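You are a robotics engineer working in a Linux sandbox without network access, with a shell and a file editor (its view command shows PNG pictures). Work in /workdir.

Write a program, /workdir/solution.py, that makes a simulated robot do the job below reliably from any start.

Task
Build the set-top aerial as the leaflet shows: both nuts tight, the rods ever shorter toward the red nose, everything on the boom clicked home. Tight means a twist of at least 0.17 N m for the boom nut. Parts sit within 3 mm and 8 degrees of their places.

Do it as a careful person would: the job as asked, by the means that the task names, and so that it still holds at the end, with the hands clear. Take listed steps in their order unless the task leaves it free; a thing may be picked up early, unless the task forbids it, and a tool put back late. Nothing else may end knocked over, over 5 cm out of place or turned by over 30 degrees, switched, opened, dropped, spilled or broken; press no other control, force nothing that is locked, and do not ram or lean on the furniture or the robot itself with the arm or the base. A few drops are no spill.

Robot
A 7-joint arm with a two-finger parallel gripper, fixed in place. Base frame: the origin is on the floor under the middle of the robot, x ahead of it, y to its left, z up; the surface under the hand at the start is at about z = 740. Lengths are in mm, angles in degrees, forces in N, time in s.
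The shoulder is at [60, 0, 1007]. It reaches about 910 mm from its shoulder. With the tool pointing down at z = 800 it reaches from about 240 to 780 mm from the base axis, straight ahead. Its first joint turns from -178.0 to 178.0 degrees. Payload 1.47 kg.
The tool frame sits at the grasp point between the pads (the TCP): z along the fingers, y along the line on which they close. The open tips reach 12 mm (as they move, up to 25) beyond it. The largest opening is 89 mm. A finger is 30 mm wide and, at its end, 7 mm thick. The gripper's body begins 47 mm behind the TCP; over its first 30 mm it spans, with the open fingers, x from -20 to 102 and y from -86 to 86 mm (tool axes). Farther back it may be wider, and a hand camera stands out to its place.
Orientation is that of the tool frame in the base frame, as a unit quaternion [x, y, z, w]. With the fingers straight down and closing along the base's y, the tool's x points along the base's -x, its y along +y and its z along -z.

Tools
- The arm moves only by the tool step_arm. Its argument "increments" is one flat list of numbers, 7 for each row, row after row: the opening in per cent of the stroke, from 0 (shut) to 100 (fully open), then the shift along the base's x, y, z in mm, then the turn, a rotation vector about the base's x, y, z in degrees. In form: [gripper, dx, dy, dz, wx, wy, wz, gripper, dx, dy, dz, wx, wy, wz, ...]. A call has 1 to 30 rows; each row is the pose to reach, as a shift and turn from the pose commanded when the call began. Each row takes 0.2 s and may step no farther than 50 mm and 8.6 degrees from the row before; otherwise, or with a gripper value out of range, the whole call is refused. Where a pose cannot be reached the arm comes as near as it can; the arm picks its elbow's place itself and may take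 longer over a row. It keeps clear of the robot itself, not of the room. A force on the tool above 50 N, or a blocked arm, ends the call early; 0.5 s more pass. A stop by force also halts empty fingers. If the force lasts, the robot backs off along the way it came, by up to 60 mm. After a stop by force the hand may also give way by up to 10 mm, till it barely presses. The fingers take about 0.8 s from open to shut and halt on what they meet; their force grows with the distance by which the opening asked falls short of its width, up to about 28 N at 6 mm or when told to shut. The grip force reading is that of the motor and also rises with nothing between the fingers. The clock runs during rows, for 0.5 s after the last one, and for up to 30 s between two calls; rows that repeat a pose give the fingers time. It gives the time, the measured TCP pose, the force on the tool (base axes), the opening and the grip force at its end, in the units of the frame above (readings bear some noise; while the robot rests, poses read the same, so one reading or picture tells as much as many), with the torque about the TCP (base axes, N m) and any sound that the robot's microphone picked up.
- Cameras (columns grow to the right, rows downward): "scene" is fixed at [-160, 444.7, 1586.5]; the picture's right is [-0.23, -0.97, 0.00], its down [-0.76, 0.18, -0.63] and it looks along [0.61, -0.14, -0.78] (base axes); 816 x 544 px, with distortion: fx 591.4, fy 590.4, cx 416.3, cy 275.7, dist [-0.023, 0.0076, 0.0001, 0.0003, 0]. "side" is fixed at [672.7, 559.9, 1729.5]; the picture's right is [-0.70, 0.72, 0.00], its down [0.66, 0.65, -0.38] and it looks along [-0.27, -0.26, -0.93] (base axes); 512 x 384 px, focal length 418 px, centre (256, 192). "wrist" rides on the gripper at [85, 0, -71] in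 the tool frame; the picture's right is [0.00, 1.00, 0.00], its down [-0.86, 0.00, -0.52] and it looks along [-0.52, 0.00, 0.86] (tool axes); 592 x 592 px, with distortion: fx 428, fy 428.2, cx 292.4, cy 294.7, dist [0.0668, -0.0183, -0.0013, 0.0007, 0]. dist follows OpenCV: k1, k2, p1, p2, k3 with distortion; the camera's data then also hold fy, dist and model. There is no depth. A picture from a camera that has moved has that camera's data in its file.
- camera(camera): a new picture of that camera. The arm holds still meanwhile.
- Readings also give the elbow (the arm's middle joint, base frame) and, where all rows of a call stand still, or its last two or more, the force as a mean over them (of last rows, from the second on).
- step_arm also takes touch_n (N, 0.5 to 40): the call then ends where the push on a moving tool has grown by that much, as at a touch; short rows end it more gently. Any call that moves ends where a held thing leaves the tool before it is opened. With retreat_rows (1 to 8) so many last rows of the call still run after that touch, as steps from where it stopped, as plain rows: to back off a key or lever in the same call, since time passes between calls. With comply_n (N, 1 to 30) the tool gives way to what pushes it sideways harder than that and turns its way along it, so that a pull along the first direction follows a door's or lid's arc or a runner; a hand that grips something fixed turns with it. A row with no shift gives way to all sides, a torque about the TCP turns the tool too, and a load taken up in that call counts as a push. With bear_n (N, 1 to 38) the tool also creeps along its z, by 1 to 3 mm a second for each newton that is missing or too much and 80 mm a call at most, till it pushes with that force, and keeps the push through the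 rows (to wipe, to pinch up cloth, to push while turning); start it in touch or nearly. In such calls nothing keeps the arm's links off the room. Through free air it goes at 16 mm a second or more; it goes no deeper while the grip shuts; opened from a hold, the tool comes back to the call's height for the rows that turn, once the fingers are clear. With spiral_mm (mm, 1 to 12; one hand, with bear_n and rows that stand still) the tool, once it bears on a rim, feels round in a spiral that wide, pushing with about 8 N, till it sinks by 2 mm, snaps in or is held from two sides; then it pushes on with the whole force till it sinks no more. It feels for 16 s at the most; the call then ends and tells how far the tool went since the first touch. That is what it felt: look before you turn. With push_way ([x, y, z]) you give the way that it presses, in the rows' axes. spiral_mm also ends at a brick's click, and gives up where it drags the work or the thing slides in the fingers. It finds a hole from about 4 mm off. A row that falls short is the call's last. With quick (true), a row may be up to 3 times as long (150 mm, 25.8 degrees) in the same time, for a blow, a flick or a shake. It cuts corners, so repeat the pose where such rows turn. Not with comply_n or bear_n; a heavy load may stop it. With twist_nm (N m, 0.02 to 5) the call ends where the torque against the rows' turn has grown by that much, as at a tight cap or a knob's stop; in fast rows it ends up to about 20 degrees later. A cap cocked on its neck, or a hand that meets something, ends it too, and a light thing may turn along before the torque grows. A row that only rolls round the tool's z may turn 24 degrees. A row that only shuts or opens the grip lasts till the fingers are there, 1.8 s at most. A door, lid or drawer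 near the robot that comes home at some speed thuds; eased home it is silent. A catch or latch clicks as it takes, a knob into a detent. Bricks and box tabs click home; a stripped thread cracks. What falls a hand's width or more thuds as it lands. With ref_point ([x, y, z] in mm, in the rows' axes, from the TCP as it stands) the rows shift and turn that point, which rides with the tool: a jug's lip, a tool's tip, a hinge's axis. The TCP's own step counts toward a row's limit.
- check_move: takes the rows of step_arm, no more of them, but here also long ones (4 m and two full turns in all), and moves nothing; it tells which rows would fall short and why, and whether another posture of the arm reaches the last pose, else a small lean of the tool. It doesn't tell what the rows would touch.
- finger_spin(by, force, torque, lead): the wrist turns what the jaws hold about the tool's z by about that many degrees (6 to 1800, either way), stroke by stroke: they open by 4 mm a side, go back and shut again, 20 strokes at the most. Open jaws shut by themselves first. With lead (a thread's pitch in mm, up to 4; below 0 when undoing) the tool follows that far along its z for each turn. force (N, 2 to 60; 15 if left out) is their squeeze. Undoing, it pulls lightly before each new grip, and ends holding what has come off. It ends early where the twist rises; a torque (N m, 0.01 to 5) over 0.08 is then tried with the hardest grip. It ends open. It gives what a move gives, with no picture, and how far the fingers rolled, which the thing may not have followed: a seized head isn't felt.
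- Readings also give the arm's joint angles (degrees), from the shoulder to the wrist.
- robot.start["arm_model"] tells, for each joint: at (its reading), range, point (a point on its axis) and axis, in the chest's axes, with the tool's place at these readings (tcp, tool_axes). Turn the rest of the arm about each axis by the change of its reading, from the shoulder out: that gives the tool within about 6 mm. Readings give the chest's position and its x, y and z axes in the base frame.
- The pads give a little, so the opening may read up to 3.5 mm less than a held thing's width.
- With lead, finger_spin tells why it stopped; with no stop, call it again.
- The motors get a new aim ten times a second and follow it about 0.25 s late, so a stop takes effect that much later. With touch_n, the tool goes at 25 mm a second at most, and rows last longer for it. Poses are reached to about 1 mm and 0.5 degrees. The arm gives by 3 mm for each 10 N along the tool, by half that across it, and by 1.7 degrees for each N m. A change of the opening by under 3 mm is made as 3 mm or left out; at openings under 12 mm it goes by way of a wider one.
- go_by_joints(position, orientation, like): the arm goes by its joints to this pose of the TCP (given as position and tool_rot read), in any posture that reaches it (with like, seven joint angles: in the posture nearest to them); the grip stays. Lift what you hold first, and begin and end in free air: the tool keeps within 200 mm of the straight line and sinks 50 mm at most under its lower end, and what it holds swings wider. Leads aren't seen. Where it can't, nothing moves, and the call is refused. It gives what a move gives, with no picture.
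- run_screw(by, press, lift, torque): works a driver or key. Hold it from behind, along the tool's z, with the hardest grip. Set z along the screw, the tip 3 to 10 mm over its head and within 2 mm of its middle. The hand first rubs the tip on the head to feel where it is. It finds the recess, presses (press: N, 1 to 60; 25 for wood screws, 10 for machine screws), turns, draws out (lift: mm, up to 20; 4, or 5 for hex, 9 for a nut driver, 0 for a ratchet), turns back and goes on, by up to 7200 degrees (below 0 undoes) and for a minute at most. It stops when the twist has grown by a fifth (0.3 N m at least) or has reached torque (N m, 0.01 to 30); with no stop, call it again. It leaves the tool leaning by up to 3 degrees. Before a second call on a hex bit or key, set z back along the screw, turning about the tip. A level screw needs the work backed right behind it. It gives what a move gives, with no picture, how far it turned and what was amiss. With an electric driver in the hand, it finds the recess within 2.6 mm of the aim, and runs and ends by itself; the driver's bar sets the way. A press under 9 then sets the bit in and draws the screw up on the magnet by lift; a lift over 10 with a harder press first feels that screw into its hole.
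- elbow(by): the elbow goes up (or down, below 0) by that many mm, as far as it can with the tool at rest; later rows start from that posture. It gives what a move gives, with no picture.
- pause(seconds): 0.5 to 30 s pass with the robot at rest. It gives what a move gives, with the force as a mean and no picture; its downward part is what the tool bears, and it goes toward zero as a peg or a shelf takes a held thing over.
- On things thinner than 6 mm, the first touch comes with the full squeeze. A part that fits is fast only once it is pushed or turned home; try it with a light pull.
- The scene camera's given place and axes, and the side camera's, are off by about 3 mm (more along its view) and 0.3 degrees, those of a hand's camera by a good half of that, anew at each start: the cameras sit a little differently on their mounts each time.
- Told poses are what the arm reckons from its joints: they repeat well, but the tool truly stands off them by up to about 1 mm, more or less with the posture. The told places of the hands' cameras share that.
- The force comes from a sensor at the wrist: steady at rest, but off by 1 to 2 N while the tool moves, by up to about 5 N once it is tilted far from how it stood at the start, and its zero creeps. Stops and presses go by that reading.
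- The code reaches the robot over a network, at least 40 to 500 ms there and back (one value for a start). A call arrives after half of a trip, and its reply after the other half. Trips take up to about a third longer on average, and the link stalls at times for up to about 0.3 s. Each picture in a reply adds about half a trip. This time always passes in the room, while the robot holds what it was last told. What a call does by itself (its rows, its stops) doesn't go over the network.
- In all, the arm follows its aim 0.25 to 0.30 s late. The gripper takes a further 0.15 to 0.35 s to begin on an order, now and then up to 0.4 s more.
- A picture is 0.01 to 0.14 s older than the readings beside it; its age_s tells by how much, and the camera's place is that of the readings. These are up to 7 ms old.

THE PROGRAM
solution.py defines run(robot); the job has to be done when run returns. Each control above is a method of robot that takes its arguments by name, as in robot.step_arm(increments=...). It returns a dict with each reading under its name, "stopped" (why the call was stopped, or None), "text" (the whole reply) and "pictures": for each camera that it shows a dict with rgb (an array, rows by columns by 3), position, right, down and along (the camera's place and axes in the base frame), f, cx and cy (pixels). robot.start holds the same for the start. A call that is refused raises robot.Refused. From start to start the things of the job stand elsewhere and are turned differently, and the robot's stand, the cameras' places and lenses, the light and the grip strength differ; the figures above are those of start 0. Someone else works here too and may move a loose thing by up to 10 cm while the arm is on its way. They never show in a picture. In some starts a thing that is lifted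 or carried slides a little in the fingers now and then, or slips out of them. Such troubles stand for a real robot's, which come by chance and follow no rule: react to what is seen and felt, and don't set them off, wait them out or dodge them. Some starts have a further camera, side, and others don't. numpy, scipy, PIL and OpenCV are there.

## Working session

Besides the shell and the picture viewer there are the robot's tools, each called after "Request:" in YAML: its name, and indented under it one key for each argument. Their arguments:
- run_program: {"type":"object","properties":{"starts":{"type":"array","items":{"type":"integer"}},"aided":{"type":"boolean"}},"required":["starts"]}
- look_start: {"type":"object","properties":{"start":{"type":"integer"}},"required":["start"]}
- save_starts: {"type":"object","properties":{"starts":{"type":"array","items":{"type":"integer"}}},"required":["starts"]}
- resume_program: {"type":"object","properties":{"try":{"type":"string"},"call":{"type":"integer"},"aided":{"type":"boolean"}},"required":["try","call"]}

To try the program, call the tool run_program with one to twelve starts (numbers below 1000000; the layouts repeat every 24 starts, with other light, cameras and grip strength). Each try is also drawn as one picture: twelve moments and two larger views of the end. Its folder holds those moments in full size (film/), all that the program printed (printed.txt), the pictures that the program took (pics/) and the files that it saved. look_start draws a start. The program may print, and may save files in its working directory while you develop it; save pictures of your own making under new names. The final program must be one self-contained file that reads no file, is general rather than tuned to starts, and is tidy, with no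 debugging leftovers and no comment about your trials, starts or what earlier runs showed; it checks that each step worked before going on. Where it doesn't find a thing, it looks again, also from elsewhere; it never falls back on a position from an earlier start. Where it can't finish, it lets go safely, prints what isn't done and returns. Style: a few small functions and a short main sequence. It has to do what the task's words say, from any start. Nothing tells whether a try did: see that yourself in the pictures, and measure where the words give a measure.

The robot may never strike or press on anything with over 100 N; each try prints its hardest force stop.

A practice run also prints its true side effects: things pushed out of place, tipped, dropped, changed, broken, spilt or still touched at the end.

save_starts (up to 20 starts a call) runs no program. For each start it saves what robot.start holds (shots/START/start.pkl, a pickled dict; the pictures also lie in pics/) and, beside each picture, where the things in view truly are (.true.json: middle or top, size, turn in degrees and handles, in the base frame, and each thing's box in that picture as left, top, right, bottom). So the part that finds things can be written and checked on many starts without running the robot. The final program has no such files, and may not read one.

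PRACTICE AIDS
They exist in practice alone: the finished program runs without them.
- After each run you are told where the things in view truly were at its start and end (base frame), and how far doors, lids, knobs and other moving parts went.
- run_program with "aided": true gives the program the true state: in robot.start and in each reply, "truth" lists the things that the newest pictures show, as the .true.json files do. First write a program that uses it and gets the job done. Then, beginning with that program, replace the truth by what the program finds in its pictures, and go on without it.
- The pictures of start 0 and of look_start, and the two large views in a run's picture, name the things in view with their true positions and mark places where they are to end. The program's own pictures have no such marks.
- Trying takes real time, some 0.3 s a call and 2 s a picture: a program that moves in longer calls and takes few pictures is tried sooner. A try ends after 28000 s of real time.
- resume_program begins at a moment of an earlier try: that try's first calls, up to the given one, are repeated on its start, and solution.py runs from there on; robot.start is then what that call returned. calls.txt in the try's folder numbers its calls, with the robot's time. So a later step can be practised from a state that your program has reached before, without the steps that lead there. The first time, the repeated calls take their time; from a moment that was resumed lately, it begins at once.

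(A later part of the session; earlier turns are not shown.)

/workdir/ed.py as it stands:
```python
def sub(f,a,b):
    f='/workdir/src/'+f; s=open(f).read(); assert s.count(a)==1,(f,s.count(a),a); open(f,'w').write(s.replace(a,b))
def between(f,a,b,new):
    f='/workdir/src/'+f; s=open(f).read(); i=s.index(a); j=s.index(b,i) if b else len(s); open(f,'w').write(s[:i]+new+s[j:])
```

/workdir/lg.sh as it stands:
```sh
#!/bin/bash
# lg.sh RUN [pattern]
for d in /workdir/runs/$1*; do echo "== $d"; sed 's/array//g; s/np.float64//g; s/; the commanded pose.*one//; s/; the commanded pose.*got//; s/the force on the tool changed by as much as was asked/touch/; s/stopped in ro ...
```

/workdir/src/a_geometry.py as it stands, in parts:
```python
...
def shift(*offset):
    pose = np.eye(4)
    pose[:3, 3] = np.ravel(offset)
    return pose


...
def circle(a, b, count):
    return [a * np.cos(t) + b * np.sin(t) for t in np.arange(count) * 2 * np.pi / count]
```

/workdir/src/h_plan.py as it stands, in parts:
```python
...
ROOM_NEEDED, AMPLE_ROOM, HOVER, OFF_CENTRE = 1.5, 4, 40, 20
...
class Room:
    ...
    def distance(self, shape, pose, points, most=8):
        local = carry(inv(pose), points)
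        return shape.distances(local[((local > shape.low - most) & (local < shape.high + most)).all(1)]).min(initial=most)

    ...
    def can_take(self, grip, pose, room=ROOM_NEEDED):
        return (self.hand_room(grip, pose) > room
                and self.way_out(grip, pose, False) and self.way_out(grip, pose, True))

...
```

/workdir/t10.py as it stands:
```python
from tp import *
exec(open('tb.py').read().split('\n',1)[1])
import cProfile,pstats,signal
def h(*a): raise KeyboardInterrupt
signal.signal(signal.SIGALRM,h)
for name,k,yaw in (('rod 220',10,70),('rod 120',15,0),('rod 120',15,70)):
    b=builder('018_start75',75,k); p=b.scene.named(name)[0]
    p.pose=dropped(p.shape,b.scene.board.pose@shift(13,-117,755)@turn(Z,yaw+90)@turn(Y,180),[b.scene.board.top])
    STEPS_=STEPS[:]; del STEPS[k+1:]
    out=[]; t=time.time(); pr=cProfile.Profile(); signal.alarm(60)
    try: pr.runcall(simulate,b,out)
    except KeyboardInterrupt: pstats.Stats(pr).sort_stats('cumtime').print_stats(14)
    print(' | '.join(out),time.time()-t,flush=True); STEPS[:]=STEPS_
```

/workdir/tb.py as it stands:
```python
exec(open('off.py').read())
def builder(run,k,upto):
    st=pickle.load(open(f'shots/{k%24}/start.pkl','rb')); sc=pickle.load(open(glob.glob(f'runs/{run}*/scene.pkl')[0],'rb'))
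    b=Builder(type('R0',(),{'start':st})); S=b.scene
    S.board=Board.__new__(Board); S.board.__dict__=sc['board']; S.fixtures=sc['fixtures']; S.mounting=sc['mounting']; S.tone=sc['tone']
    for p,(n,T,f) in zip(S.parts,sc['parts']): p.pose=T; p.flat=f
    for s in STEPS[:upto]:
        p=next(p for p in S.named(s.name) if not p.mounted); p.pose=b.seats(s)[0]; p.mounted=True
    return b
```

```bash
cd /workdir && grep -H "^real" runs/018*/log.txt; python3 - <<'E'
from ed import *
between('h_plan.py','        for aside in [0 * X] +','    def can_take(','''
        def clear(*stations):
            return all(self.distance(hand, step, points) > ROOM_NEEDED
                       and (not loaded or self.distance(self.part.shape, step @ inv(grip.tool), apart) > 0.5)
                       for a, b in zip(stations, stations[1:]) for step in between(a, b, 12))

        for aside in [0 * X] + [way * far for far in (40, 90) for way in circle(X, Y, 8)] if clear(tool, first) else ():
            out = shift(aside) @ first
            if (clear(first, out, self.arm.raised(out, self.ceiling)) and self.arm.reaches(out)
                    and (top := self.arm.overhead(out, self.ceiling + 30)) and clear(out, top[0])):
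                return first, out
        return None

''')
E
OPENBLAS_NUM_THREADS=1 timeout 550 python3 t10.py | cut -c1-150 | grep -v '^$' | head -12;  OPENBLAS_NUM_THREADS=1 python3 tp.py 3 8 17
```

```text
runs/018_start59/log.txt:real 729.1566121578217
runs/018_start74/log.txt:real 225.99857759475708
runs/018_start75/log.txt:real 2315.7316551208496
runs/018_start77/log.txt:real 1052.533625125885
runs/018_start80/log.txt:real 1327.1805081367493
runs/018_start82/log.txt:real 826.5116016864777
runs/018_start84/log.txt:real 954.5495924949646
runs/018_start89/log.txt:real 387.34891986846924
         25491306 function calls (25491293 primitive calls) in 59.998 seconds
   Ordered by: cumulative time
   List reduced from 202 to 14 due to restriction <14>
   ncalls  tottime  percall  cumtime  percall filename:lineno(function)
        1    0.000    0.000   60.000   60.000 /workdir/tp.py:23(simulate)
        1    0.000    0.000   60.000   60.000 /workdir/src/j_build.py:211(build)
        1    0.000    0.000   59.996   59.996 /workdir/src/j_build.py:188(advance)
        1    0.000    0.000   59.984   59.984 /workdir/src/i_handle.py:105(rearrange)
        1    0.000    0.000   59.983   59.983 /workdir/src/h_plan.py:221(rearrangement)
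        6    0.000    0.000   59.044    9.841 /workdir/src/h_plan.py:67(unlike)
        6    0.003    0.000   59.044    9.841 /workdir/src/h_plan.py:228(<genexpr>)
      796    0.007    0.000   58.183    0.073 /workdir/src/h_plan.py:142(can_take)
3 24s rod 240 0>0 L0>0 @[-254 -105] | rod 180 0>0 L0>0 @[118 111] | BOOM | box 90>90 L15>15 @[-71 -93] | box 90>0 L30>60 @[ -50 -105] | lid 0>0 L15>15 @[ -50 -105] | rod 220* 175>102 L20>53 @[  43 -138] | rod 220* 90>8 L30>52 @[ 204 -106] | rod 160* 90>8 L30>52 @[-304 -105]
8 39s nut 0>0 L0>0 @[-170  -45] | rod 180 0>0 L0>0 @[190  99] | BOOM | boom:c2 | box 90>90 L30>30 @[165 -57] | box 90>0 L30>60 @[190 -57] | rod 240 0>0 L45>45 @[  -2 -105] | rod 160* 114>114 L45>45 @[ 194 -119] | rod 160* 90>15 L20>55 @[ 204 -101]
17 31s BOOM | boom:c2 | nut 0>0 L15>15 @[ 70 -69] | box 90>90 L15>15 @[ 45 -69] | box 90>0 L30>60 @[ 70 -69] | rod 240 0>0 L45>45 @[  -2 -105] | reflector* 0>0 L10>10 @[-230 -105] | rod 180 0>0 L45>45 @[-290 -105]
```

Request:
run_program:
  starts: [74,75,80,89,73,76,87,91]
  aided: true

```text
start 74: the program ran to its end; ended at 1514 s after 656 calls; force stops 0; side effects: none; picture: runs/019_start74/film.png
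truly, at the start (base frame, mm): aerial boom middle [402.0, 400.0, 763.0], turned -45.0 degrees; boom pillar middle [348.0, 516.0, 768.0], turned -71.0 degrees; boom pillar middle [431.0, 294.0, 760.0], turned 179.0 degrees; boom nut middle [483.0, 386.0, 754.0], turned -138.0 degrees; boom nut middle [582.0, 345.0, 754.0], turned -12.0 degrees; aerial rod middle [682.0, 315.0, 760.0], turned -45.0 degrees; aerial rod middle [341.0, 656.0, 760.0], turned -45.0 degrees; aerial rod middle [736.0, 261.0, 760.0], turned -45.0 degrees; aerial rod middle [288.0, 709.0, 760.0], turned -45.0 degrees; aerial rod middle [655.0, 342.0, 760.0], turned -45.0 degrees; aerial rod middle [261.0, 736.0, 760.0], turned -45.0 degrees; aerial rod middle [314.0, 682.0, 760.0], turned -45.0 degrees; aerial rod middle [709.0, 288.0, 760.0], turned -45.0 degrees; twin-rod reflector middle [542.0, 578.0, 779.0], turned -136.0 degrees; terminal box middle [428.0, 463.0, 764.0], turned -45.0 degrees; terminal box lid middle [452.0, 415.0, 755.0], turned -48.0 degrees
truly, at the end (base frame, mm): aerial boom middle [505.0, 504.0, 809.0], turned -45.0 degrees; boom pillar middle [583.0, 428.0, 782.0], turned -132.0 degrees; boom pillar middle [426.0, 583.0, 782.0], turned 150.0 degrees; boom nut middle [584.0, 428.0, 822.0], turned -102.0 degrees; boom nut middle [426.0, 583.0, 822.0], turned 84.0 degrees; aerial rod middle [446.0, 562.0, 818.0], turned -44.0 degrees; aerial rod middle [469.0, 540.0, 818.0], turned 135.0 degrees; aerial rod middle [492.0, 517.0, 818.0], turned -45.0 degrees; aerial rod middle [515.0, 495.0, 818.0], turned 136.0 degrees; aerial rod middle [537.0, 473.0, 818.0], turned 135.0 degrees; aerial rod middle [560.0, 450.0, 818.0], turned 135.0 degrees; aerial rod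 middle [606.0, 405.0, 818.0], turned 136.0 degrees; aerial rod middle [629.0, 383.0, 818.0], turned -45.0 degrees; twin-rod reflector middle [379.0, 628.0, 837.0], turned -45.0 degrees; terminal box middle [402.0, 606.0, 822.0], turned 136.0 degrees; terminal box lid middle [402.0, 606.0, 839.0], turned 135.0 degrees
The aerial is built.

start 75: the program ran to its end; ended at 1443 s after 604 calls; force stops 0; side effects: ae rod4 on the floor; picture: runs/019_start75/film.png
truly, at the start (base frame, mm): aerial boom middle [367.0, 294.0, 763.0], turned -45.0 degrees; boom pillar middle [319.0, 504.0, 768.0], turned -118.0 degrees; boom pillar middle [331.0, 446.0, 768.0], turned -59.0 degrees; boom nut middle [423.0, 185.0, 754.0], turned -59.0 degrees; boom nut middle [516.0, 234.0, 754.0], turned -45.0 degrees; aerial rod middle [647.0, 209.0, 760.0], turned -45.0 degrees; aerial rod middle [306.0, 550.0, 760.0], turned -45.0 degrees; aerial rod middle [726.0, 123.0, 754.0], turned -32.0 degrees; aerial rod middle [252.0, 603.0, 760.0], turned -45.0 degrees; aerial rod middle [620.0, 236.0, 760.0], turned -45.0 degrees; aerial rod middle [160.0, 589.0, 757.0], turned 147.0 degrees; aerial rod middle [279.0, 576.0, 760.0], turned -45.0 degrees; aerial rod middle [674.0, 182.0, 760.0], turned -45.0 degrees; twin-rod reflector middle [514.0, 499.0, 779.0], turned 50.0 degrees; terminal box middle [377.0, 543.0, 760.0], turned 114.0 degrees; terminal box lid middle [612.0, 292.0, 755.0], turned -38.0 degrees
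truly, at the end (base frame, mm): aerial boom middle [472.0, 399.0, 809.0], turned -45.0 degrees; boom pillar middle [392.0, 478.0, 782.0], turned -173.0 degrees; boom pillar middle [549.0, 322.0, 782.0], turned -176.0 degrees; boom nut middle [392.0, 479.0, 822.0], turned -99.0 degrees; boom nut middle [549.0, 322.0, 822.0], turned 3.0 degrees; aerial rod middle [414.0, 458.0, 818.0], turned 135.0 degrees; aerial rod middle [436.0, 435.0, 818.0], turned 135.0 degrees; aerial rod middle [459.0, 413.0, 818.0], turned 135.0 degrees; aerial rod middle [481.0, 390.0, 818.0], turned 135.0 degrees; aerial rod middle [597.0, -81.0, 12.0], turned 67.0 degrees; aerial rod middle [161.0, 589.0, 757.0], turned 147.0 degrees; aerial rod middle [279.0, 577.0, 760.0], turned -45.0 degrees; aerial rod middle [674.0, 182.0, 760.0], turned -45.0 degrees; twin-rod reflector middle [347.0, 524.0, 837.0], turned 135.0 degrees; terminal box middle [370.0, 502.0, 822.0], turned 135.0 degrees; terminal box lid middle [370.0, 502.0, 839.0], turned 135.0 degrees
Stopped, since the rod 180 is nowhere to be seen. Not mounted: rod 180, rod 160, rod 140, rod 120.

start 80: the program ran to its end; ended at 1642 s after 685 calls; force stops 0; side effects: none; picture: runs/019_start80/film.png
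truly, at the start (base frame, mm): aerial boom middle [261.0, 400.0, 763.0], turned -45.0 degrees; boom pillar middle [44.0, 716.0, 760.0], turned 93.0 degrees; boom pillar middle [225.0, 629.0, 768.0], turned 85.0 degrees; boom nut middle [397.0, 335.0, 754.0], turned 127.0 degrees; boom nut middle [495.0, 400.0, 754.0], turned -37.0 degrees; aerial rod middle [541.0, 315.0, 760.0], turned -45.0 degrees; aerial rod middle [200.0, 656.0, 760.0], turned -45.0 degrees; aerial rod middle [595.0, 261.0, 760.0], turned -45.0 degrees; aerial rod middle [146.0, 709.0, 760.0], turned -45.0 degrees; aerial rod middle [514.0, 342.0, 760.0], turned -45.0 degrees; aerial rod middle [130.0, 797.0, 753.0], turned 139.0 degrees; aerial rod middle [173.0, 682.0, 760.0], turned -45.0 degrees; aerial rod middle [568.0, 288.0, 760.0], turned -45.0 degrees; twin-rod reflector middle [399.0, 605.0, 779.0], turned 45.0 degrees; terminal box middle [236.0, 519.0, 760.0], turned 77.0 degrees; terminal box lid middle [293.0, 429.0, 755.0], turned -161.0 degrees
truly, at the end (base frame, mm): aerial boom middle [367.0, 505.0, 809.0], turned -45.0 degrees; boom pillar middle [286.0, 585.0, 782.0], turned 70.0 degrees; boom pillar middle [442.0, 427.0, 782.0], turned 17.0 degrees; boom nut middle [442.0, 427.0, 822.0], turned -172.0 degrees; boom nut middle [286.0, 585.0, 822.0], turned 30.0 degrees; aerial rod middle [308.0, 564.0, 818.0], turned -45.0 degrees; aerial rod middle [331.0, 541.0, 818.0], turned 135.0 degrees; aerial rod middle [353.0, 519.0, 818.0], turned -46.0 degrees; aerial rod middle [376.0, 496.0, 818.0], turned -45.0 degrees; aerial rod middle [398.0, 473.0, 818.0], turned 134.0 degrees; aerial rod middle [421.0, 450.0, 818.0], turned -45.0 degrees; aerial rod middle [466.0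, 405.0, 818.0], turned -45.0 degrees; aerial rod middle [488.0, 382.0, 818.0], turned -45.0 degrees; twin-rod reflector middle [242.0, 631.0, 837.0], turned -45.0 degrees; terminal box middle [264.0, 608.0, 822.0], turned 135.0 degrees; terminal box lid middle [264.0, 608.0, 839.0], turned 135.0 degrees
The aerial is built.

start 89: the program ran to its end; ended at 1368 s after 594 calls; force stops 0; side effects: none; picture: runs/019_start89/film.png
truly, at the start (base frame, mm): aerial boom middle [402.0, 329.0, 763.0], turned -45.0 degrees; boom pillar middle [395.0, 579.0, 768.0], turned 116.0 degrees; boom pillar middle [399.0, 397.0, 768.0], turned 162.0 degrees; boom nut middle [509.0, 311.0, 754.0], turned -45.0 degrees; boom nut middle [665.0, 415.0, 754.0], turned -159.0 degrees; aerial rod middle [682.0, 244.0, 760.0], turned -45.0 degrees; aerial rod middle [341.0, 585.0, 760.0], turned -45.0 degrees; aerial rod middle [736.0, 191.0, 760.0], turned -45.0 degrees; aerial rod middle [288.0, 639.0, 760.0], turned -45.0 degrees; aerial rod middle [655.0, 271.0, 760.0], turned -45.0 degrees; aerial rod middle [261.0, 665.0, 760.0], turned -45.0 degrees; aerial rod middle [314.0, 612.0, 760.0], turned -45.0 degrees; aerial rod middle [709.0, 217.0, 760.0], turned -45.0 degrees; twin-rod reflector middle [556.0, 544.0, 779.0], turned 35.0 degrees; terminal box middle [341.0, 495.0, 760.0], turned -3.0 degrees; terminal box lid middle [433.0, 359.0, 755.0], turned -55.0 degrees
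truly, at the end (base frame, mm): aerial boom middle [507.0, 433.0, 809.0], turned -45.0 degrees; boom pillar middle [427.0, 514.0, 782.0], turned 74.0 degrees; boom pillar middle [584.0, 357.0, 782.0], turned 77.0 degrees; boom nut middle [426.0, 513.0, 822.0], turned -12.0 degrees; boom nut middle [584.0, 357.0, 822.0], turned -108.0 degrees; aerial rod middle [448.0, 491.0, 818.0], turned -44.0 degrees; aerial rod middle [471.0, 469.0, 817.0], turned 136.0 degrees; aerial rod middle [494.0, 447.0, 818.0], turned 136.0 degrees; aerial rod middle [516.0, 424.0, 818.0], turned 135.0 degrees; aerial rod middle [539.0, 402.0, 818.0], turned -44.0 degrees; aerial rod middle [562.0, 379.0, 818.0], turned 136.0 degrees; aerial rod middle [607.0, 334.0, 817.0], turned -45.0 degrees; aerial rod middle [630.0, 312.0, 818.0], turned 135.0 degrees; twin-rod reflector middle [381.0, 557.0, 837.0], turned -44.0 degrees; terminal box middle [404.0, 535.0, 822.0], turned 136.0 degrees; terminal box lid middle [404.0, 535.0, 839.0], turned 136.0 degrees
The aerial is built.

start 73: the program ran to its end; ended at 1604 s after 695 calls; force stops 0; side effects: none; picture: runs/019_start73/film.png
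truly, at the start (base frame, mm): aerial boom middle [402.0, 329.0, 763.0], turned -45.0 degrees; boom pillar middle [225.0, 518.0, 768.0], turned -100.0 degrees; boom pillar middle [402.0, 438.0, 768.0], turned -20.0 degrees; boom nut middle [511.0, 295.0, 754.0], turned -10.0 degrees; boom nut middle [733.0, 368.0, 754.0], turned 52.0 degrees; aerial rod middle [682.0, 244.0, 760.0], turned -45.0 degrees; aerial rod middle [342.0, 585.0, 760.0], turned -45.0 degrees; aerial rod middle [736.0, 190.0, 760.0], turned -45.0 degrees; aerial rod middle [288.0, 639.0, 760.0], turned -45.0 degrees; aerial rod middle [655.0, 271.0, 760.0], turned -45.0 degrees; aerial rod middle [185.0, 592.0, 757.0], turned -43.0 degrees; aerial rod middle [315.0, 612.0, 760.0], turned -45.0 degrees; aerial rod middle [709.0, 217.0, 760.0], turned -45.0 degrees; twin-rod reflector middle [541.0, 534.0, 779.0], turned 45.0 degrees; terminal box middle [438.0, 226.0, 758.0], turned -108.0 degrees; terminal box lid middle [468.0, 352.0, 755.0], turned -45.0 degrees
truly, at the end (base frame, mm): aerial boom middle [508.0, 434.0, 809.0], turned -45.0 degrees; boom pillar middle [428.0, 514.0, 782.0], turned -126.0 degrees; boom pillar middle [584.0, 357.0, 782.0], turned -61.0 degrees; boom nut middle [428.0, 514.0, 822.0], turned 54.0 degrees; boom nut middle [584.0, 357.0, 822.0], turned 98.0 degrees; aerial rod middle [449.0, 493.0, 817.0], turned -45.0 degrees; aerial rod middle [472.0, 470.0, 818.0], turned 135.0 degrees; aerial rod middle [495.0, 448.0, 817.0], turned 135.0 degrees; aerial rod middle [517.0, 425.0, 818.0], turned 135.0 degrees; aerial rod middle [540.0, 403.0, 818.0], turned 135.0 degrees; aerial rod middle [563.0, 380.0, 818.0], turned 135.0 degrees; aerial rod middle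 [608.0, 335.0, 818.0], turned -45.0 degrees; aerial rod middle [630.0, 312.0, 817.0], turned 135.0 degrees; twin-rod reflector middle [383.0, 560.0, 837.0], turned 134.0 degrees; terminal box middle [406.0, 537.0, 822.0], turned 135.0 degrees; terminal box lid middle [406.0, 537.0, 839.0], turned -46.0 degrees
The aerial is built.

start 76: the program ran to its end; ended at 1349 s after 590 calls; force stops 0; side effects: none; picture: runs/019_start76/film.png
truly, at the start (base frame, mm): aerial boom middle [402.0, 329.0, 763.0], turned -45.0 degrees; boom pillar middle [316.0, 490.0, 768.0], turned 180.0 degrees; boom pillar middle [408.0, 567.0, 768.0], turned 57.0 degrees; boom nut middle [699.0, 370.0, 754.0], turned -58.0 degrees; boom nut middle [561.0, 241.0, 754.0], turned 121.0 degrees; aerial rod middle [682.0, 244.0, 760.0], turned -45.0 degrees; aerial rod middle [341.0, 585.0, 760.0], turned -45.0 degrees; aerial rod middle [736.0, 191.0, 760.0], turned -45.0 degrees; aerial rod middle [288.0, 639.0, 760.0], turned -45.0 degrees; aerial rod middle [655.0, 271.0, 760.0], turned -45.0 degrees; aerial rod middle [261.0, 665.0, 760.0], turned -45.0 degrees; aerial rod middle [314.0, 612.0, 760.0], turned -45.0 degrees; aerial rod middle [709.0, 217.0, 760.0], turned -45.0 degrees; twin-rod reflector middle [541.0, 534.0, 779.0], turned 45.0 degrees; terminal box middle [329.0, 319.0, 754.0], turned -135.0 degrees; terminal box lid middle [468.0, 352.0, 755.0], turned -45.0 degrees
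truly, at the end (base frame, mm): aerial boom middle [507.0, 434.0, 809.0], turned -45.0 degrees; boom pillar middle [584.0, 357.0, 782.0], turned 160.0 degrees; boom pillar middle [427.0, 513.0, 782.0], turned 28.0 degrees; boom nut middle [584.0, 356.0, 822.0], turned -35.0 degrees; boom nut middle [426.0, 513.0, 822.0], turned 134.0 degrees; aerial rod middle [448.0, 492.0, 818.0], turned -45.0 degrees; aerial rod middle [471.0, 470.0, 818.0], turned -45.0 degrees; aerial rod middle [493.0, 447.0, 818.0], turned 135.0 degrees; aerial rod middle [516.0, 425.0, 818.0], turned 135.0 degrees; aerial rod middle [539.0, 402.0, 818.0], turned -45.0 degrees; aerial rod middle [562.0, 379.0, 817.0], turned 135.0 degrees; aerial rod middle [607.0, 334.0, 818.0], turned -45.0 degrees; aerial rod middle [630.0, 312.0, 818.0], turned 135.0 degrees; twin-rod reflector middle [381.0, 558.0, 837.0], turned -45.0 degrees; terminal box middle [404.0, 536.0, 822.0], turned 135.0 degrees; terminal box lid middle [404.0, 536.0, 839.0], turned -46.0 degrees
The aerial is built.

start 87: the program ran to its end; ended at 885 s after 362 calls; force stops 0; side effects: none; picture: runs/019_start87/film.png
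truly, at the start (base frame, mm): aerial boom middle [261.0, 329.0, 763.0], turned -45.0 degrees; boom pillar middle [251.0, 552.0, 768.0], turned 84.0 degrees; boom pillar middle [96.0, 580.0, 768.0], turned -129.0 degrees; boom nut middle [545.0, 377.0, 754.0], turned -100.0 degrees; boom nut middle [468.0, 286.0, 754.0], turned -129.0 degrees; aerial rod middle [541.0, 244.0, 760.0], turned -45.0 degrees; aerial rod middle [200.0, 585.0, 760.0], turned -45.0 degrees; aerial rod middle [595.0, 190.0, 760.0], turned -45.0 degrees; aerial rod middle [139.0, 738.0, 749.0], turned -51.0 degrees; aerial rod middle [514.0, 271.0, 760.0], turned -45.0 degrees; aerial rod middle [155.0, 701.0, 757.0], turned -47.0 degrees; aerial rod middle [128.0, 559.0, 757.0], turned 128.0 degrees; aerial rod middle [568.0, 217.0, 760.0], turned -45.0 degrees; twin-rod reflector middle [399.0, 534.0, 779.0], turned 45.0 degrees; terminal box middle [286.0, 393.0, 764.0], turned -45.0 degrees; terminal box lid middle [318.0, 327.0, 755.0], turned 52.0 degrees
truly, at the end (base frame, mm): aerial boom middle [365.0, 433.0, 809.0], turned -45.0 degrees; boom pillar middle [285.0, 513.0, 782.0], turned 71.0 degrees; boom pillar middle [442.0, 357.0, 782.0], turned 165.0 degrees; boom nut middle [285.0, 513.0, 822.0], turned -57.0 degrees; boom nut middle [468.0, 286.0, 754.0], turned -129.0 degrees; aerial rod middle [541.0, 244.0, 760.0], turned -45.0 degrees; aerial rod middle [200.0, 585.0, 760.0], turned -45.0 degrees; aerial rod middle [595.0, 190.0, 760.0], turned -45.0 degrees; aerial rod middle [139.0, 738.0, 749.0], turned -51.0 degrees; aerial rod middle [7.0, 557.0, 760.0], turned 135.0 degrees; aerial rod middle [155.0, 701.0, 757.0], turned -46.0 degrees; aerial rod middle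 [128.0, 559.0, 757.0], turned 127.0 degrees; aerial rod middle [568.0, 217.0, 760.0], turned -45.0 degrees; twin-rod reflector middle [399.0, 534.0, 779.0], turned 45.0 degrees; terminal box middle [286.0, 393.0, 764.0], turned -45.0 degrees; terminal box lid middle [318.0, 327.0, 755.0], turned 52.0 degrees
Stopped, since the nut could not be mounted. Not mounted: nut, box, lid, reflector, rod 260, rod 240, rod 220, rod 200, rod 180, rod 160, rod 140, rod 120.

start 91: the program ran to its end; ended at 496 s after 172 calls; force stops 0; side effects: none; picture: runs/019_start91/film.png
truly, at the start (base frame, mm): aerial boom middle [402.0, 329.0, 763.0], turned -45.0 degrees; boom pillar middle [378.0, 405.0, 768.0], turned 135.0 degrees; boom pillar middle [226.0, 528.0, 768.0], turned -74.0 degrees; boom nut middle [697.0, 373.0, 754.0], turned 17.0 degrees; boom nut middle [620.0, 312.0, 754.0], turned -170.0 degrees; aerial rod middle [682.0, 244.0, 760.0], turned -45.0 degrees; aerial rod middle [342.0, 585.0, 760.0], turned -45.0 degrees; aerial rod middle [741.0, 171.0, 757.0], turned -49.0 degrees; aerial rod middle [288.0, 639.0, 760.0], turned -45.0 degrees; aerial rod middle [655.0, 271.0, 760.0], turned -45.0 degrees; aerial rod middle [205.0, 615.0, 757.0], turned -50.0 degrees; aerial rod middle [315.0, 612.0, 760.0], turned -45.0 degrees; aerial rod middle [709.0, 217.0, 760.0], turned -45.0 degrees; twin-rod reflector middle [541.0, 534.0, 779.0], turned 45.0 degrees; terminal box middle [428.0, 392.0, 764.0], turned -45.0 degrees; terminal box lid middle [462.0, 326.0, 755.0], turned 61.0 degrees
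truly, at the end (base frame, mm): aerial boom middle [402.0, 329.0, 763.0], turned -45.0 degrees; boom pillar middle [378.0, 405.0, 768.0], turned 135.0 degrees; boom pillar middle [226.0, 528.0, 768.0], turned -74.0 degrees; boom nut middle [697.0, 373.0, 754.0], turned 17.0 degrees; boom nut middle [620.0, 312.0, 754.0], turned -170.0 degrees; aerial rod middle [682.0, 244.0, 760.0], turned -45.0 degrees; aerial rod middle [342.0, 585.0, 760.0], turned -45.0 degrees; aerial rod middle [741.0, 171.0, 757.0], turned -49.0 degrees; aerial rod middle [288.0, 639.0, 760.0], turned -45.0 degrees; aerial rod middle [655.0, 271.0, 760.0], turned -45.0 degrees; aerial rod middle [205.0, 615.0, 757.0], turned -49.0 degrees; aerial rod middle [315.0, 612.0, 760.0], turned -45.0 degrees; aerial rod middle [709.0, 217.0, 760.0], turned -45.0 degrees; twin-rod reflector middle [541.0, 534.0, 779.0], turned 45.0 degrees; terminal box middle [428.0, 392.0, 764.0], turned -45.0 degrees; terminal box lid middle [462.0, 326.0, 755.0], turned 61.0 degrees
Stopped, since the foot is nowhere to be seen. Not mounted: pillar, pillar, boom, nut, nut, box, lid, reflector, rod 260, rod 240, rod 220, rod 200, rod 180, rod 160, rod 140, rod 120.
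```

```bash
cd /workdir; ls runs | tail -12; wc -l src/*; ./lg.sh 019_start75 "SETBACK|rearr|no way|spiral| slid|pop|thud|Trace|trail|strayed|STEP|step" 170 | tail -40
```

```text
018_start80
018_start82
018_start84
018_start89
019_start73
019_start74
019_start75
019_start76
019_start80
019_start87
019_start89
019_start91
  214 src/a_geometry.py
   62 src/b_parts.py
  187 src/c_vision.py
  171 src/d_arm.py
  103 src/e_bench.py
  120 src/f_find.py
  285 src/g_world.py
  235 src/h_plan.py
  138 src/i_handle.py
  244 src/j_build.py
 1759 total
== /workdir/runs/019_start75
[206|72] spiral row 5: it sank and bears again, or is held from two sides [-0.5, -2.3, -67.9]
[243|92] spiral row 5: it sank and bears again, or is held from two sides [-0.1, -0.7, -67.3]
[247|96] rearrange box u-158 v59 z12 tilt90 > 90 lean 0 0 ((33.6), (46.6)) [-25. 0. 25.] [-158. -36. 761.]
[299|120] rearrange lid u178 v50 z10 tilt0 > 0 lean 0 0 ((34.0), (47.0)) [0. 0. 29.] [94. -69. 750.]
[387|172] spiral row 5: it sank and bears again, or is held from two sides [-1.0, -1.8, -8.5]
[581|207] spiral row 5: it sank and bears again, or is held from two sides [-0.4, -1.3, -8.0]
[743|223] rearrange box u-171 v-56 z12 tilt90 > 0 lean 30 60 ((33.6), (46.6)) [-21. 0. 37.] [-50. -105. 750.]
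 <263 step_arm> snap [369.0, 501.6, 849.7] [-0.9, -3.0, 23.1] [-0.2, 0.11, 0.08] 34.1 
 <285 step_arm> snap [368.2, 502.8, 866.2] [-2.8, -4.0, 12.4] [-0.15, 0.12, 0.02] 34.1 
[847|289] rearrange rod 240 u-220 v18 z18 tilt0 > 0 lean 30 30 ((17.6), (24.6)) [-0. 8. 32.] [-2. -105. 750.]
[902|319] hold reflector slid (0.55, ([0.09, -0.34, 0.02]), ([-0., -0., 0.])) (0.87, ([1.29, -0.24, 4.9 ]), ([-0. , 0.9, 0.1]))
 <327 step_arm> snap [345.8, 524.2, 872.7] [-3.5, -5.8, 16.3] [0.04, -0.22, 0.01] 6.7 
[949|350] spiral row 5: it sank and bears again, or is held from two sides [-0.2, -1.4, -8.8]
 <356 step_arm> snap [411.7, 457.2, 850.9] [-2.8, -3.4, 19.3] [-0.24, 0.08, 0.02] 18.0 
 <382 step_arm> snap [435.2, 435.3, 851.2] [-2.1, -4.1, 17.9] [-0.2, 0.1, 0.04] 18.0 
[993|386] rearrange rod 220 u378 v11 z0 tilt175 > 115 lean 10 51 (6.8, 13.8) [-6. 45. -5.] [14. -141. 768.]
 <399 step_arm> thud [501.8, 178.2, 1076.5] [-0.4, 0.4, 0.1] [-0.07, -0.05, 0.02] 0.0 row 6: the held thing left the tool
[1018|399] SETBACK rod 220 the hand was stopped on its way row 6: the held thing left the tool
[1052|413] rearrange rod 220 u244 v105 z10 tilt85 > 85 lean 15 15 (6.8, 19.8) [25. 33. 20.] [31. -120. 766.]
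[1126|440] rearrange rod 220 u22 v-104 z9 tilt90 > 15 lean 20 55 (6.8, 13.8) [22. 34. 26.] [24. -109. 752.]
[1203|478] hold rod 220 slid (0.58, ([0.14, -0.15, -0.04]), ([0. , -0.1, 0.1])) (0.81, ([0.72, -0.17, 1.51]), ([0. , 0.5, 0.2]))
 <485 step_arm> snap [458.6, 413.2, 854.0] [-2.6, -3.3, 16.5] [-0.2, -0.03, 0.02] 18.0 
 <512 step_arm> snap [480.0, 389.6, 852.3] [-2.6, -2.6, 15.9] [-0.18, 0.18, 0.01] 18.0 
[1259|516] rearrange rod 180 u225 v20 z20 tilt8 > 0 lean 45 53 ((17.6), (30.6)) [-0. 18. 31.] [202. -105. 750.]
 <528 step_arm> thud [463.0, 232.0, 965.7] [-0.2, 0.4, 0.0] [-0.05, -0.03, 0.04] 0.0 row 20: the held thing left the tool
[1282|528] SETBACK rod 180 the hand was stopped on its way row 20: the held thing left the tool
 <529 step_arm> thud [463.1, 231.9, 965.8] [-0.1, 0.4, 0.0] [-0.04, -0.01, 0.02] 0.0 
```

```bash
cd /workdir; cat src/a_geometry.py src/b_parts.py
```

```text
"""Builds the set-top aerial: pillars, boom, nuts, terminal box, lid, reflector, rods.

Parts are found by colour and measured by fitting their shapes to the edges in the hand camera's
pictures. Lengths are in mm, angles in degrees; poses are 4 x 4 matrices in the base frame.
"""
import collections
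import contextlib
import functools
import itertools
import re

import cv2
import numpy as np
from scipy.spatial import cKDTree
from scipy.spatial.transform import Rotation

X, Y, Z = np.eye(3)


class Setback(Exception):
    """A step went wrong; it can be tried again after a new look."""


class GiveUp(Exception):
    """The job cannot be finished."""


# ---------------------------------------------------------------- poses

def shift(*offset):
    pose = np.eye(4)
    pose[:3, 3] = np.ravel(offset)
    return pose


def turn(axis, degrees=1.0):
    pose = np.eye(4)
    pose[:3, :3] = cv2.Rodrigues(np.radians(degrees) * np.asarray(axis, float))[0]
    return pose


def inv(pose):
    return np.linalg.inv(pose)


def carry(pose, points):
    return np.asarray(points, float) @ pose[:3, :3].T + pose[:3, 3]


def unit(vectors):
    return vectors / (np.linalg.norm(vectors, axis=-1, keepdims=True) + 1e-12)


def norm(vector):
    return float(np.linalg.norm(vector))


def heading(vector):
    return float(np.degrees(np.arctan2(vector[1], vector[0])))


def wrap(degrees):
    return (degrees + 180) % 360 - 180


def angle(a, b):
    return float(np.degrees(np.arccos(np.clip(unit(a) @ unit(b), -1, 1))))


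def turn_between(start, end):
    """Rotation vector, in base axes, that takes one pose's attitude to the other's."""
    return Rotation.from_matrix(end[:3, :3] @ start[:3, :3].T).as_rotvec(degrees=True)


def nudge(pose, step, pivot):
    """The pose turned by step[3:] about a point and then shifted by step[:3]."""
    return shift(pivot + step[:3]) @ turn(step[3:]) @ shift(-pivot) @ pose


def is_upright(pose):
    return angle(pose[:3, 2], Z) < 30


def righted(pose, up, pivot):
    """The pose turned about a point till this way points straight up."""
    return nudge(pose, np.r_[0, 0, 0, unit(np.cross(up, Z)) * angle(up, Z)], pivot)


# ---------------------------------------------------------------- shapes

class Shape:
    """Blocks and cylinders, each (colour, middle, size, cylinder's axis or None), the main one first."""

    def __init__(self, solids, holes=(), bevel=0.6):
        self.colours = np.array([s[0] for s in solids])
        self.middles = np.array([s[1] for s in solids], float)
        self.halves = np.array([s[2] for s in solids], float) / 2
        self.round = np.array([[s[3] not in (None, k) for k in range(3)] for s in solids])
        self.low = (self.middles - self.halves).min(0)
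        self.high = (self.middles + self.halves).max(0)
        self.middle = (self.low + self.high) / 2
        self.core = self.middles[0]
        self.solids, self.holes, self.bevel = solids, holes, bevel
        self.corners = np.concatenate([self.middles + self.halves * signs
                                       for signs in itertools.product((1, -1), repeat=3)])

    def joined(self, other, offset):
        moved = [(colour, offset + middle, size, axis) for colour, middle, size, axis in other.solids]
        return Shape(self.solids + moved, self.holes, self.bevel)

    def distances(self, points):
        """Signed distance of each point from each solid."""
        offset = points[:, None] - self.middles
        out = np.abs(offset) - self.halves
        radial = np.sqrt((offset ** 2 * self.round).sum(-1)) - (self.halves * self.round).max(1)
        out = np.where(self.round, -1e6, out)
        radial = np.where(self.round.any(1), radial, -1e6)
        outside = np.sqrt((np.maximum(out, 0) ** 2).sum(-1) + np.maximum(radial, 0) ** 2)
        return outside + np.minimum(np.maximum(out.max(-1), radial), 0)

    def crossings(self, points, ways, grow):
        """Where each line enters and leaves each solid; it enters after it leaves on a miss."""
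        offset, halves = points[:, None] - self.middles, self.halves + grow
        ways = np.where(np.abs(ways) < 1e-9, 1e-9, ways)[:, None]
        one, two = (-halves - offset) / ways, (halves - offset) / ways
        enter, leave = np.minimum(one, two).max(-1), np.maximum(one, two).min(-1)
        a = (ways ** 2 * self.round).sum(-1) + 1e-12
        b = (ways * offset * self.round).sum(-1)
        c = (offset ** 2 * self.round).sum(-1) - (halves * self.round).max(1) ** 2
        root = np.sqrt(np.maximum(b * b - a * c, 0))
        is_round = self.round.any(1)
        return (np.where(is_round, np.maximum(enter, (-b - root) / a), enter),
                np.where(is_round, np.minimum(leave, (-b + root) / a), leave))

    def hides(self, points, eye, grow):
        enter, leave = self.crossings(points, unit(eye - points), grow)
        return ((leave > enter) & (leave > 0)).any(1)

    def cloud(self):
        """Points on the solids' surfaces, at most 4 mm apart."""
        clouds = []
        for middle, half, is_round in zip(self.middles, self.halves, self.round):
            grid = np.stack(np.meshgrid(*(np.linspace(-1, 1, int(h / 2) + 2 + r) for h, r in zip(half, is_round))), -1)
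            grid = grid[np.abs(grid).max(-1) == 1]
            grid[:, is_round] /= np.maximum(np.linalg.norm(grid[:, is_round], axis=1, keepdims=True), 1)
            clouds.append(middle + grid * half)
        return np.concatenate(clouds)

    def edges(self):
        """Samples along the edges: point, tangent, the two faces' normals, radius, solid."""
        rows = []
        for k in range(len(self.middles)):
            rows += self._cylinder_edges(k) if self.round[k].any() else self._block_edges(k)
        for middle, diameter, way in self.holes:
            for out in circle(X, Y, 16):
                rows.append((middle + out * diameter / 2, np.cross(Z, out), way * Z, way * Z, 0, 0))
        point, tangent, one, two, radius, solid = (np.array(c) for c in zip(*rows))
        alike = self.colours == self.colours[solid][:, None]
        alike[np.arange(len(solid)), solid] = False
        joint = np.zeros(len(solid), bool)
        for face in (one, two):
            probe = point + face * (radius[:, None] + 0.3)
            joint |= ((self.distances(probe) < 0.1) & alike).any(1) & face.any(1)
        return [c[~joint] for c in (point, tangent, one, two, radius, solid)]

    def _block_edges(self, k):
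        rows, half = [], self.halves[k] - self.bevel
        for a, b, c in ((X, Y, Z), (Y, Z, X), (Z, X, Y)):
            for one, two in itertools.product((b, -b), (c, -c)):
                rows += [(self.middles[k] + (a * t + one + two) * half, a, one, two, self.bevel, k)
                         for t in spread(half @ a, 2.0)]
        return rows

    def _cylinder_edges(self, k):
        a, b = np.eye(3)[self.round[k]]
        axis = np.cross(a, b)
        radius, half = self.halves[k] @ a, abs(self.halves[k] @ axis)
        rows = []
        for way in (axis, -axis):
            rows += [(self.middles[k] + axis * half * t, way, 0 * X, 0 * X, radius, k)
                     for t in spread(half, 2.0)]
            rows += [(self.middles[k] + way * half + out * radius, np.cross(axis, out), way, out, 0, k)
                     for out in circle(a, b, 32 if radius > 6 else 16)]
        return rows

    def outline(self, eye):
        """The edge samples that an eye sees: point, outward way, tangent, colour, on the rim?"""
        point, tangent, one, two, radius, solid = self.edges
        sight = unit(eye - point)
        a, b = (one * sight).sum(1), (two * sight).sum(1)
        out = unit(np.cross(tangent, sight))
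        out[(out * (one + two)).sum(1) < 0] *= -1
        rim, crease = (a * b <= 0), (a > 0.1) & (b > 0.1)
        point = point + radius[:, None] * np.where(rim[:, None], out, unit(one + two))
        seen = np.flatnonzero(rim | crease)
        seen = seen[~self.hides(point[seen], eye, -0.6 * self.bevel)]
        enter, leave = self.crossings(point[seen] + out[seen] * 0.8, sight[seen], 0)
        colour = self.colours[solid[seen]]
        backed = ((leave > enter) & (self.colours == colour[:, None])).any(1)
        return point[seen], out[seen], tangent[seen], colour, rim[seen] & ~backed


def spread(half, spacing):
    """Even samples of -1..1 for an edge with this half length."""
    count = int(np.clip(2 * half / spacing, 2, max(16, half / 4)))
    return (np.arange(count) + 0.5) / count * 2 - 1


def circle(a, b, count):
    return [a * np.cos(t) + b * np.sin(t) for t in np.arange(count) * 2 * np.pi / count]


# ---------------------------------------------------------------- the kit and the hand
# A part's frame has its origin at the middle of its underside, z up and y along its rod or long
# side; the boom's and the foot's x points toward the nose.

def saddle(top):
    legs = [("black", (0, side * 12.2, 5.35), (17.6, 3.25, 10.7), None) for side in (1, -1)]
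    pin = ("black", (0, 0, 7.2), (4, 4, 7), 2)
    return [("black", (0, 0, (10.7 + top) / 2), (17.6, 27.6, top - 10.7), None), *legs, pin]


def bar(length, height, root=13.8):
    end = length / 2 - 5.5
    return [solid for side in (1, -1) for solid in (
        ("metal", (0, side * (root + end) / 2, height), (6.8, end - root, 6.8), 1),
        ("red", (0, side * (end + 2.75), height), (6.8, 5.5, 6.8), 1))]


STUDS = (-111, 111)
SEATS = {"reflector": -175, "box": -143, "rod 260": -81, "rod 240": -49, "rod 220": -17,
         "rod 200": 15, "rod 180": 47, "rod 160": 79, "rod 140": 143, "rod 120": 175}
RODS = {f"rod {length}": length for length in range(260, 100, -20)}
EITHER_WAY_UP = ("pillar", "boom")
PLATE_TOP, STUD_TOP, PILLAR_TOP, BOOM_TOP, BAR_HEIGHT = 14, 83, 40, 14, 17.7
SHAPES = {
    "foot": Shape([("iron", (0, 0, PLATE_TOP / 2), (276, 83, PLATE_TOP), None)]
                  + [("metal", (x, 0, (PLATE_TOP + STUD_TOP) / 2), (5.8, 5.8, STUD_TOP - PLATE_TOP), 2)
                     for x in STUDS], bevel=2.3),
    "pillar": Shape([("metal", (0, 0, 20), (20.2, 20.2, PILLAR_TOP), 2)], [(Z * PILLAR_TOP, 6.3, 1)]),
    "boom": Shape([("metal", (-2, 0, 7), (376, 20, BOOM_TOP), None), ("red", (190, 0, 7), (8, 20, BOOM_TOP), None)],
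                  [(X * x + Z * BOOM_TOP, 6.85 if x in STUDS else 5.05, 1) for x in (*STUDS, *SEATS.values())]),
    "nut": Shape([("blue", (0, 0, 8.35), (25, 25, 8.7), 2), ("blue", (0, 0, 2), (12, 12, 4), 2)], [(Z * 12.7, 6, 1)]),
    "box": Shape([("orange", (0, 0, 24.65), (23.6, 33.6, 16.1), None)] + saddle(16.6)),
    "lid": Shape([("orange", (0, 0, 10.1), (24, 34, 7), None), ("orange", (0, 0, 3.3), (18, 28, 6.6), None)]),
    "reflector": Shape(saddle(30) + bar(270, 22.6) + bar(270, 57.6, 6.75)
                       + [("black", (0, 0, 46.1), (5.6, 13.5, 32.2), None)]),
    **{name: Shape(saddle(24.5) + bar(length, BAR_HEIGHT)) for name, length in RODS.items()},
}

CAMERA = np.eye(4)
CAMERA[:3] = np.transpose([[0, 1, 0], [-0.8565, 0, -0.5161], [-0.5161, 0, 0.8565], [85, 0, -71]])


def tip_reach(gap):
    """How far the finger tips stand out beyond the tool's origin at this opening."""
    return np.sqrt(55 ** 2 - (gap / 2 - 9) ** 2) - 29.8


def finger_solids(gap):
    half, tip = gap / 2, tip_reach(gap)
    return [("hand", (0, side * (half + out), tip - back), size, None) for side in (1, -1)
            for out, back, size in ((3.5, 20.5, (31, 7, 41)), (10.75, 24.25, (18, 7.5, 33.5)),
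                                    (16, 48, (28, 22, 14)), (26, 63, (28, 48, 18)))]


@functools.cache
def hand_shape(gap):
    return Shape(finger_solids(gap) + [
        ("hand", (5, 0, -66), (54, 104, 38), None), ("hand", (0, 0, -120), (80, 104, 70), None),
        ("hand", (-44.5, 0, -104.5), (25, 36, 37), None), ("hand", (92, 0, -86), (36, 32, 36), None),
        ("hand", (58, 0, -112), (44, 30, 26), None), ("hand", (0, 0, -225), (90, 90, 140), 2)])
```

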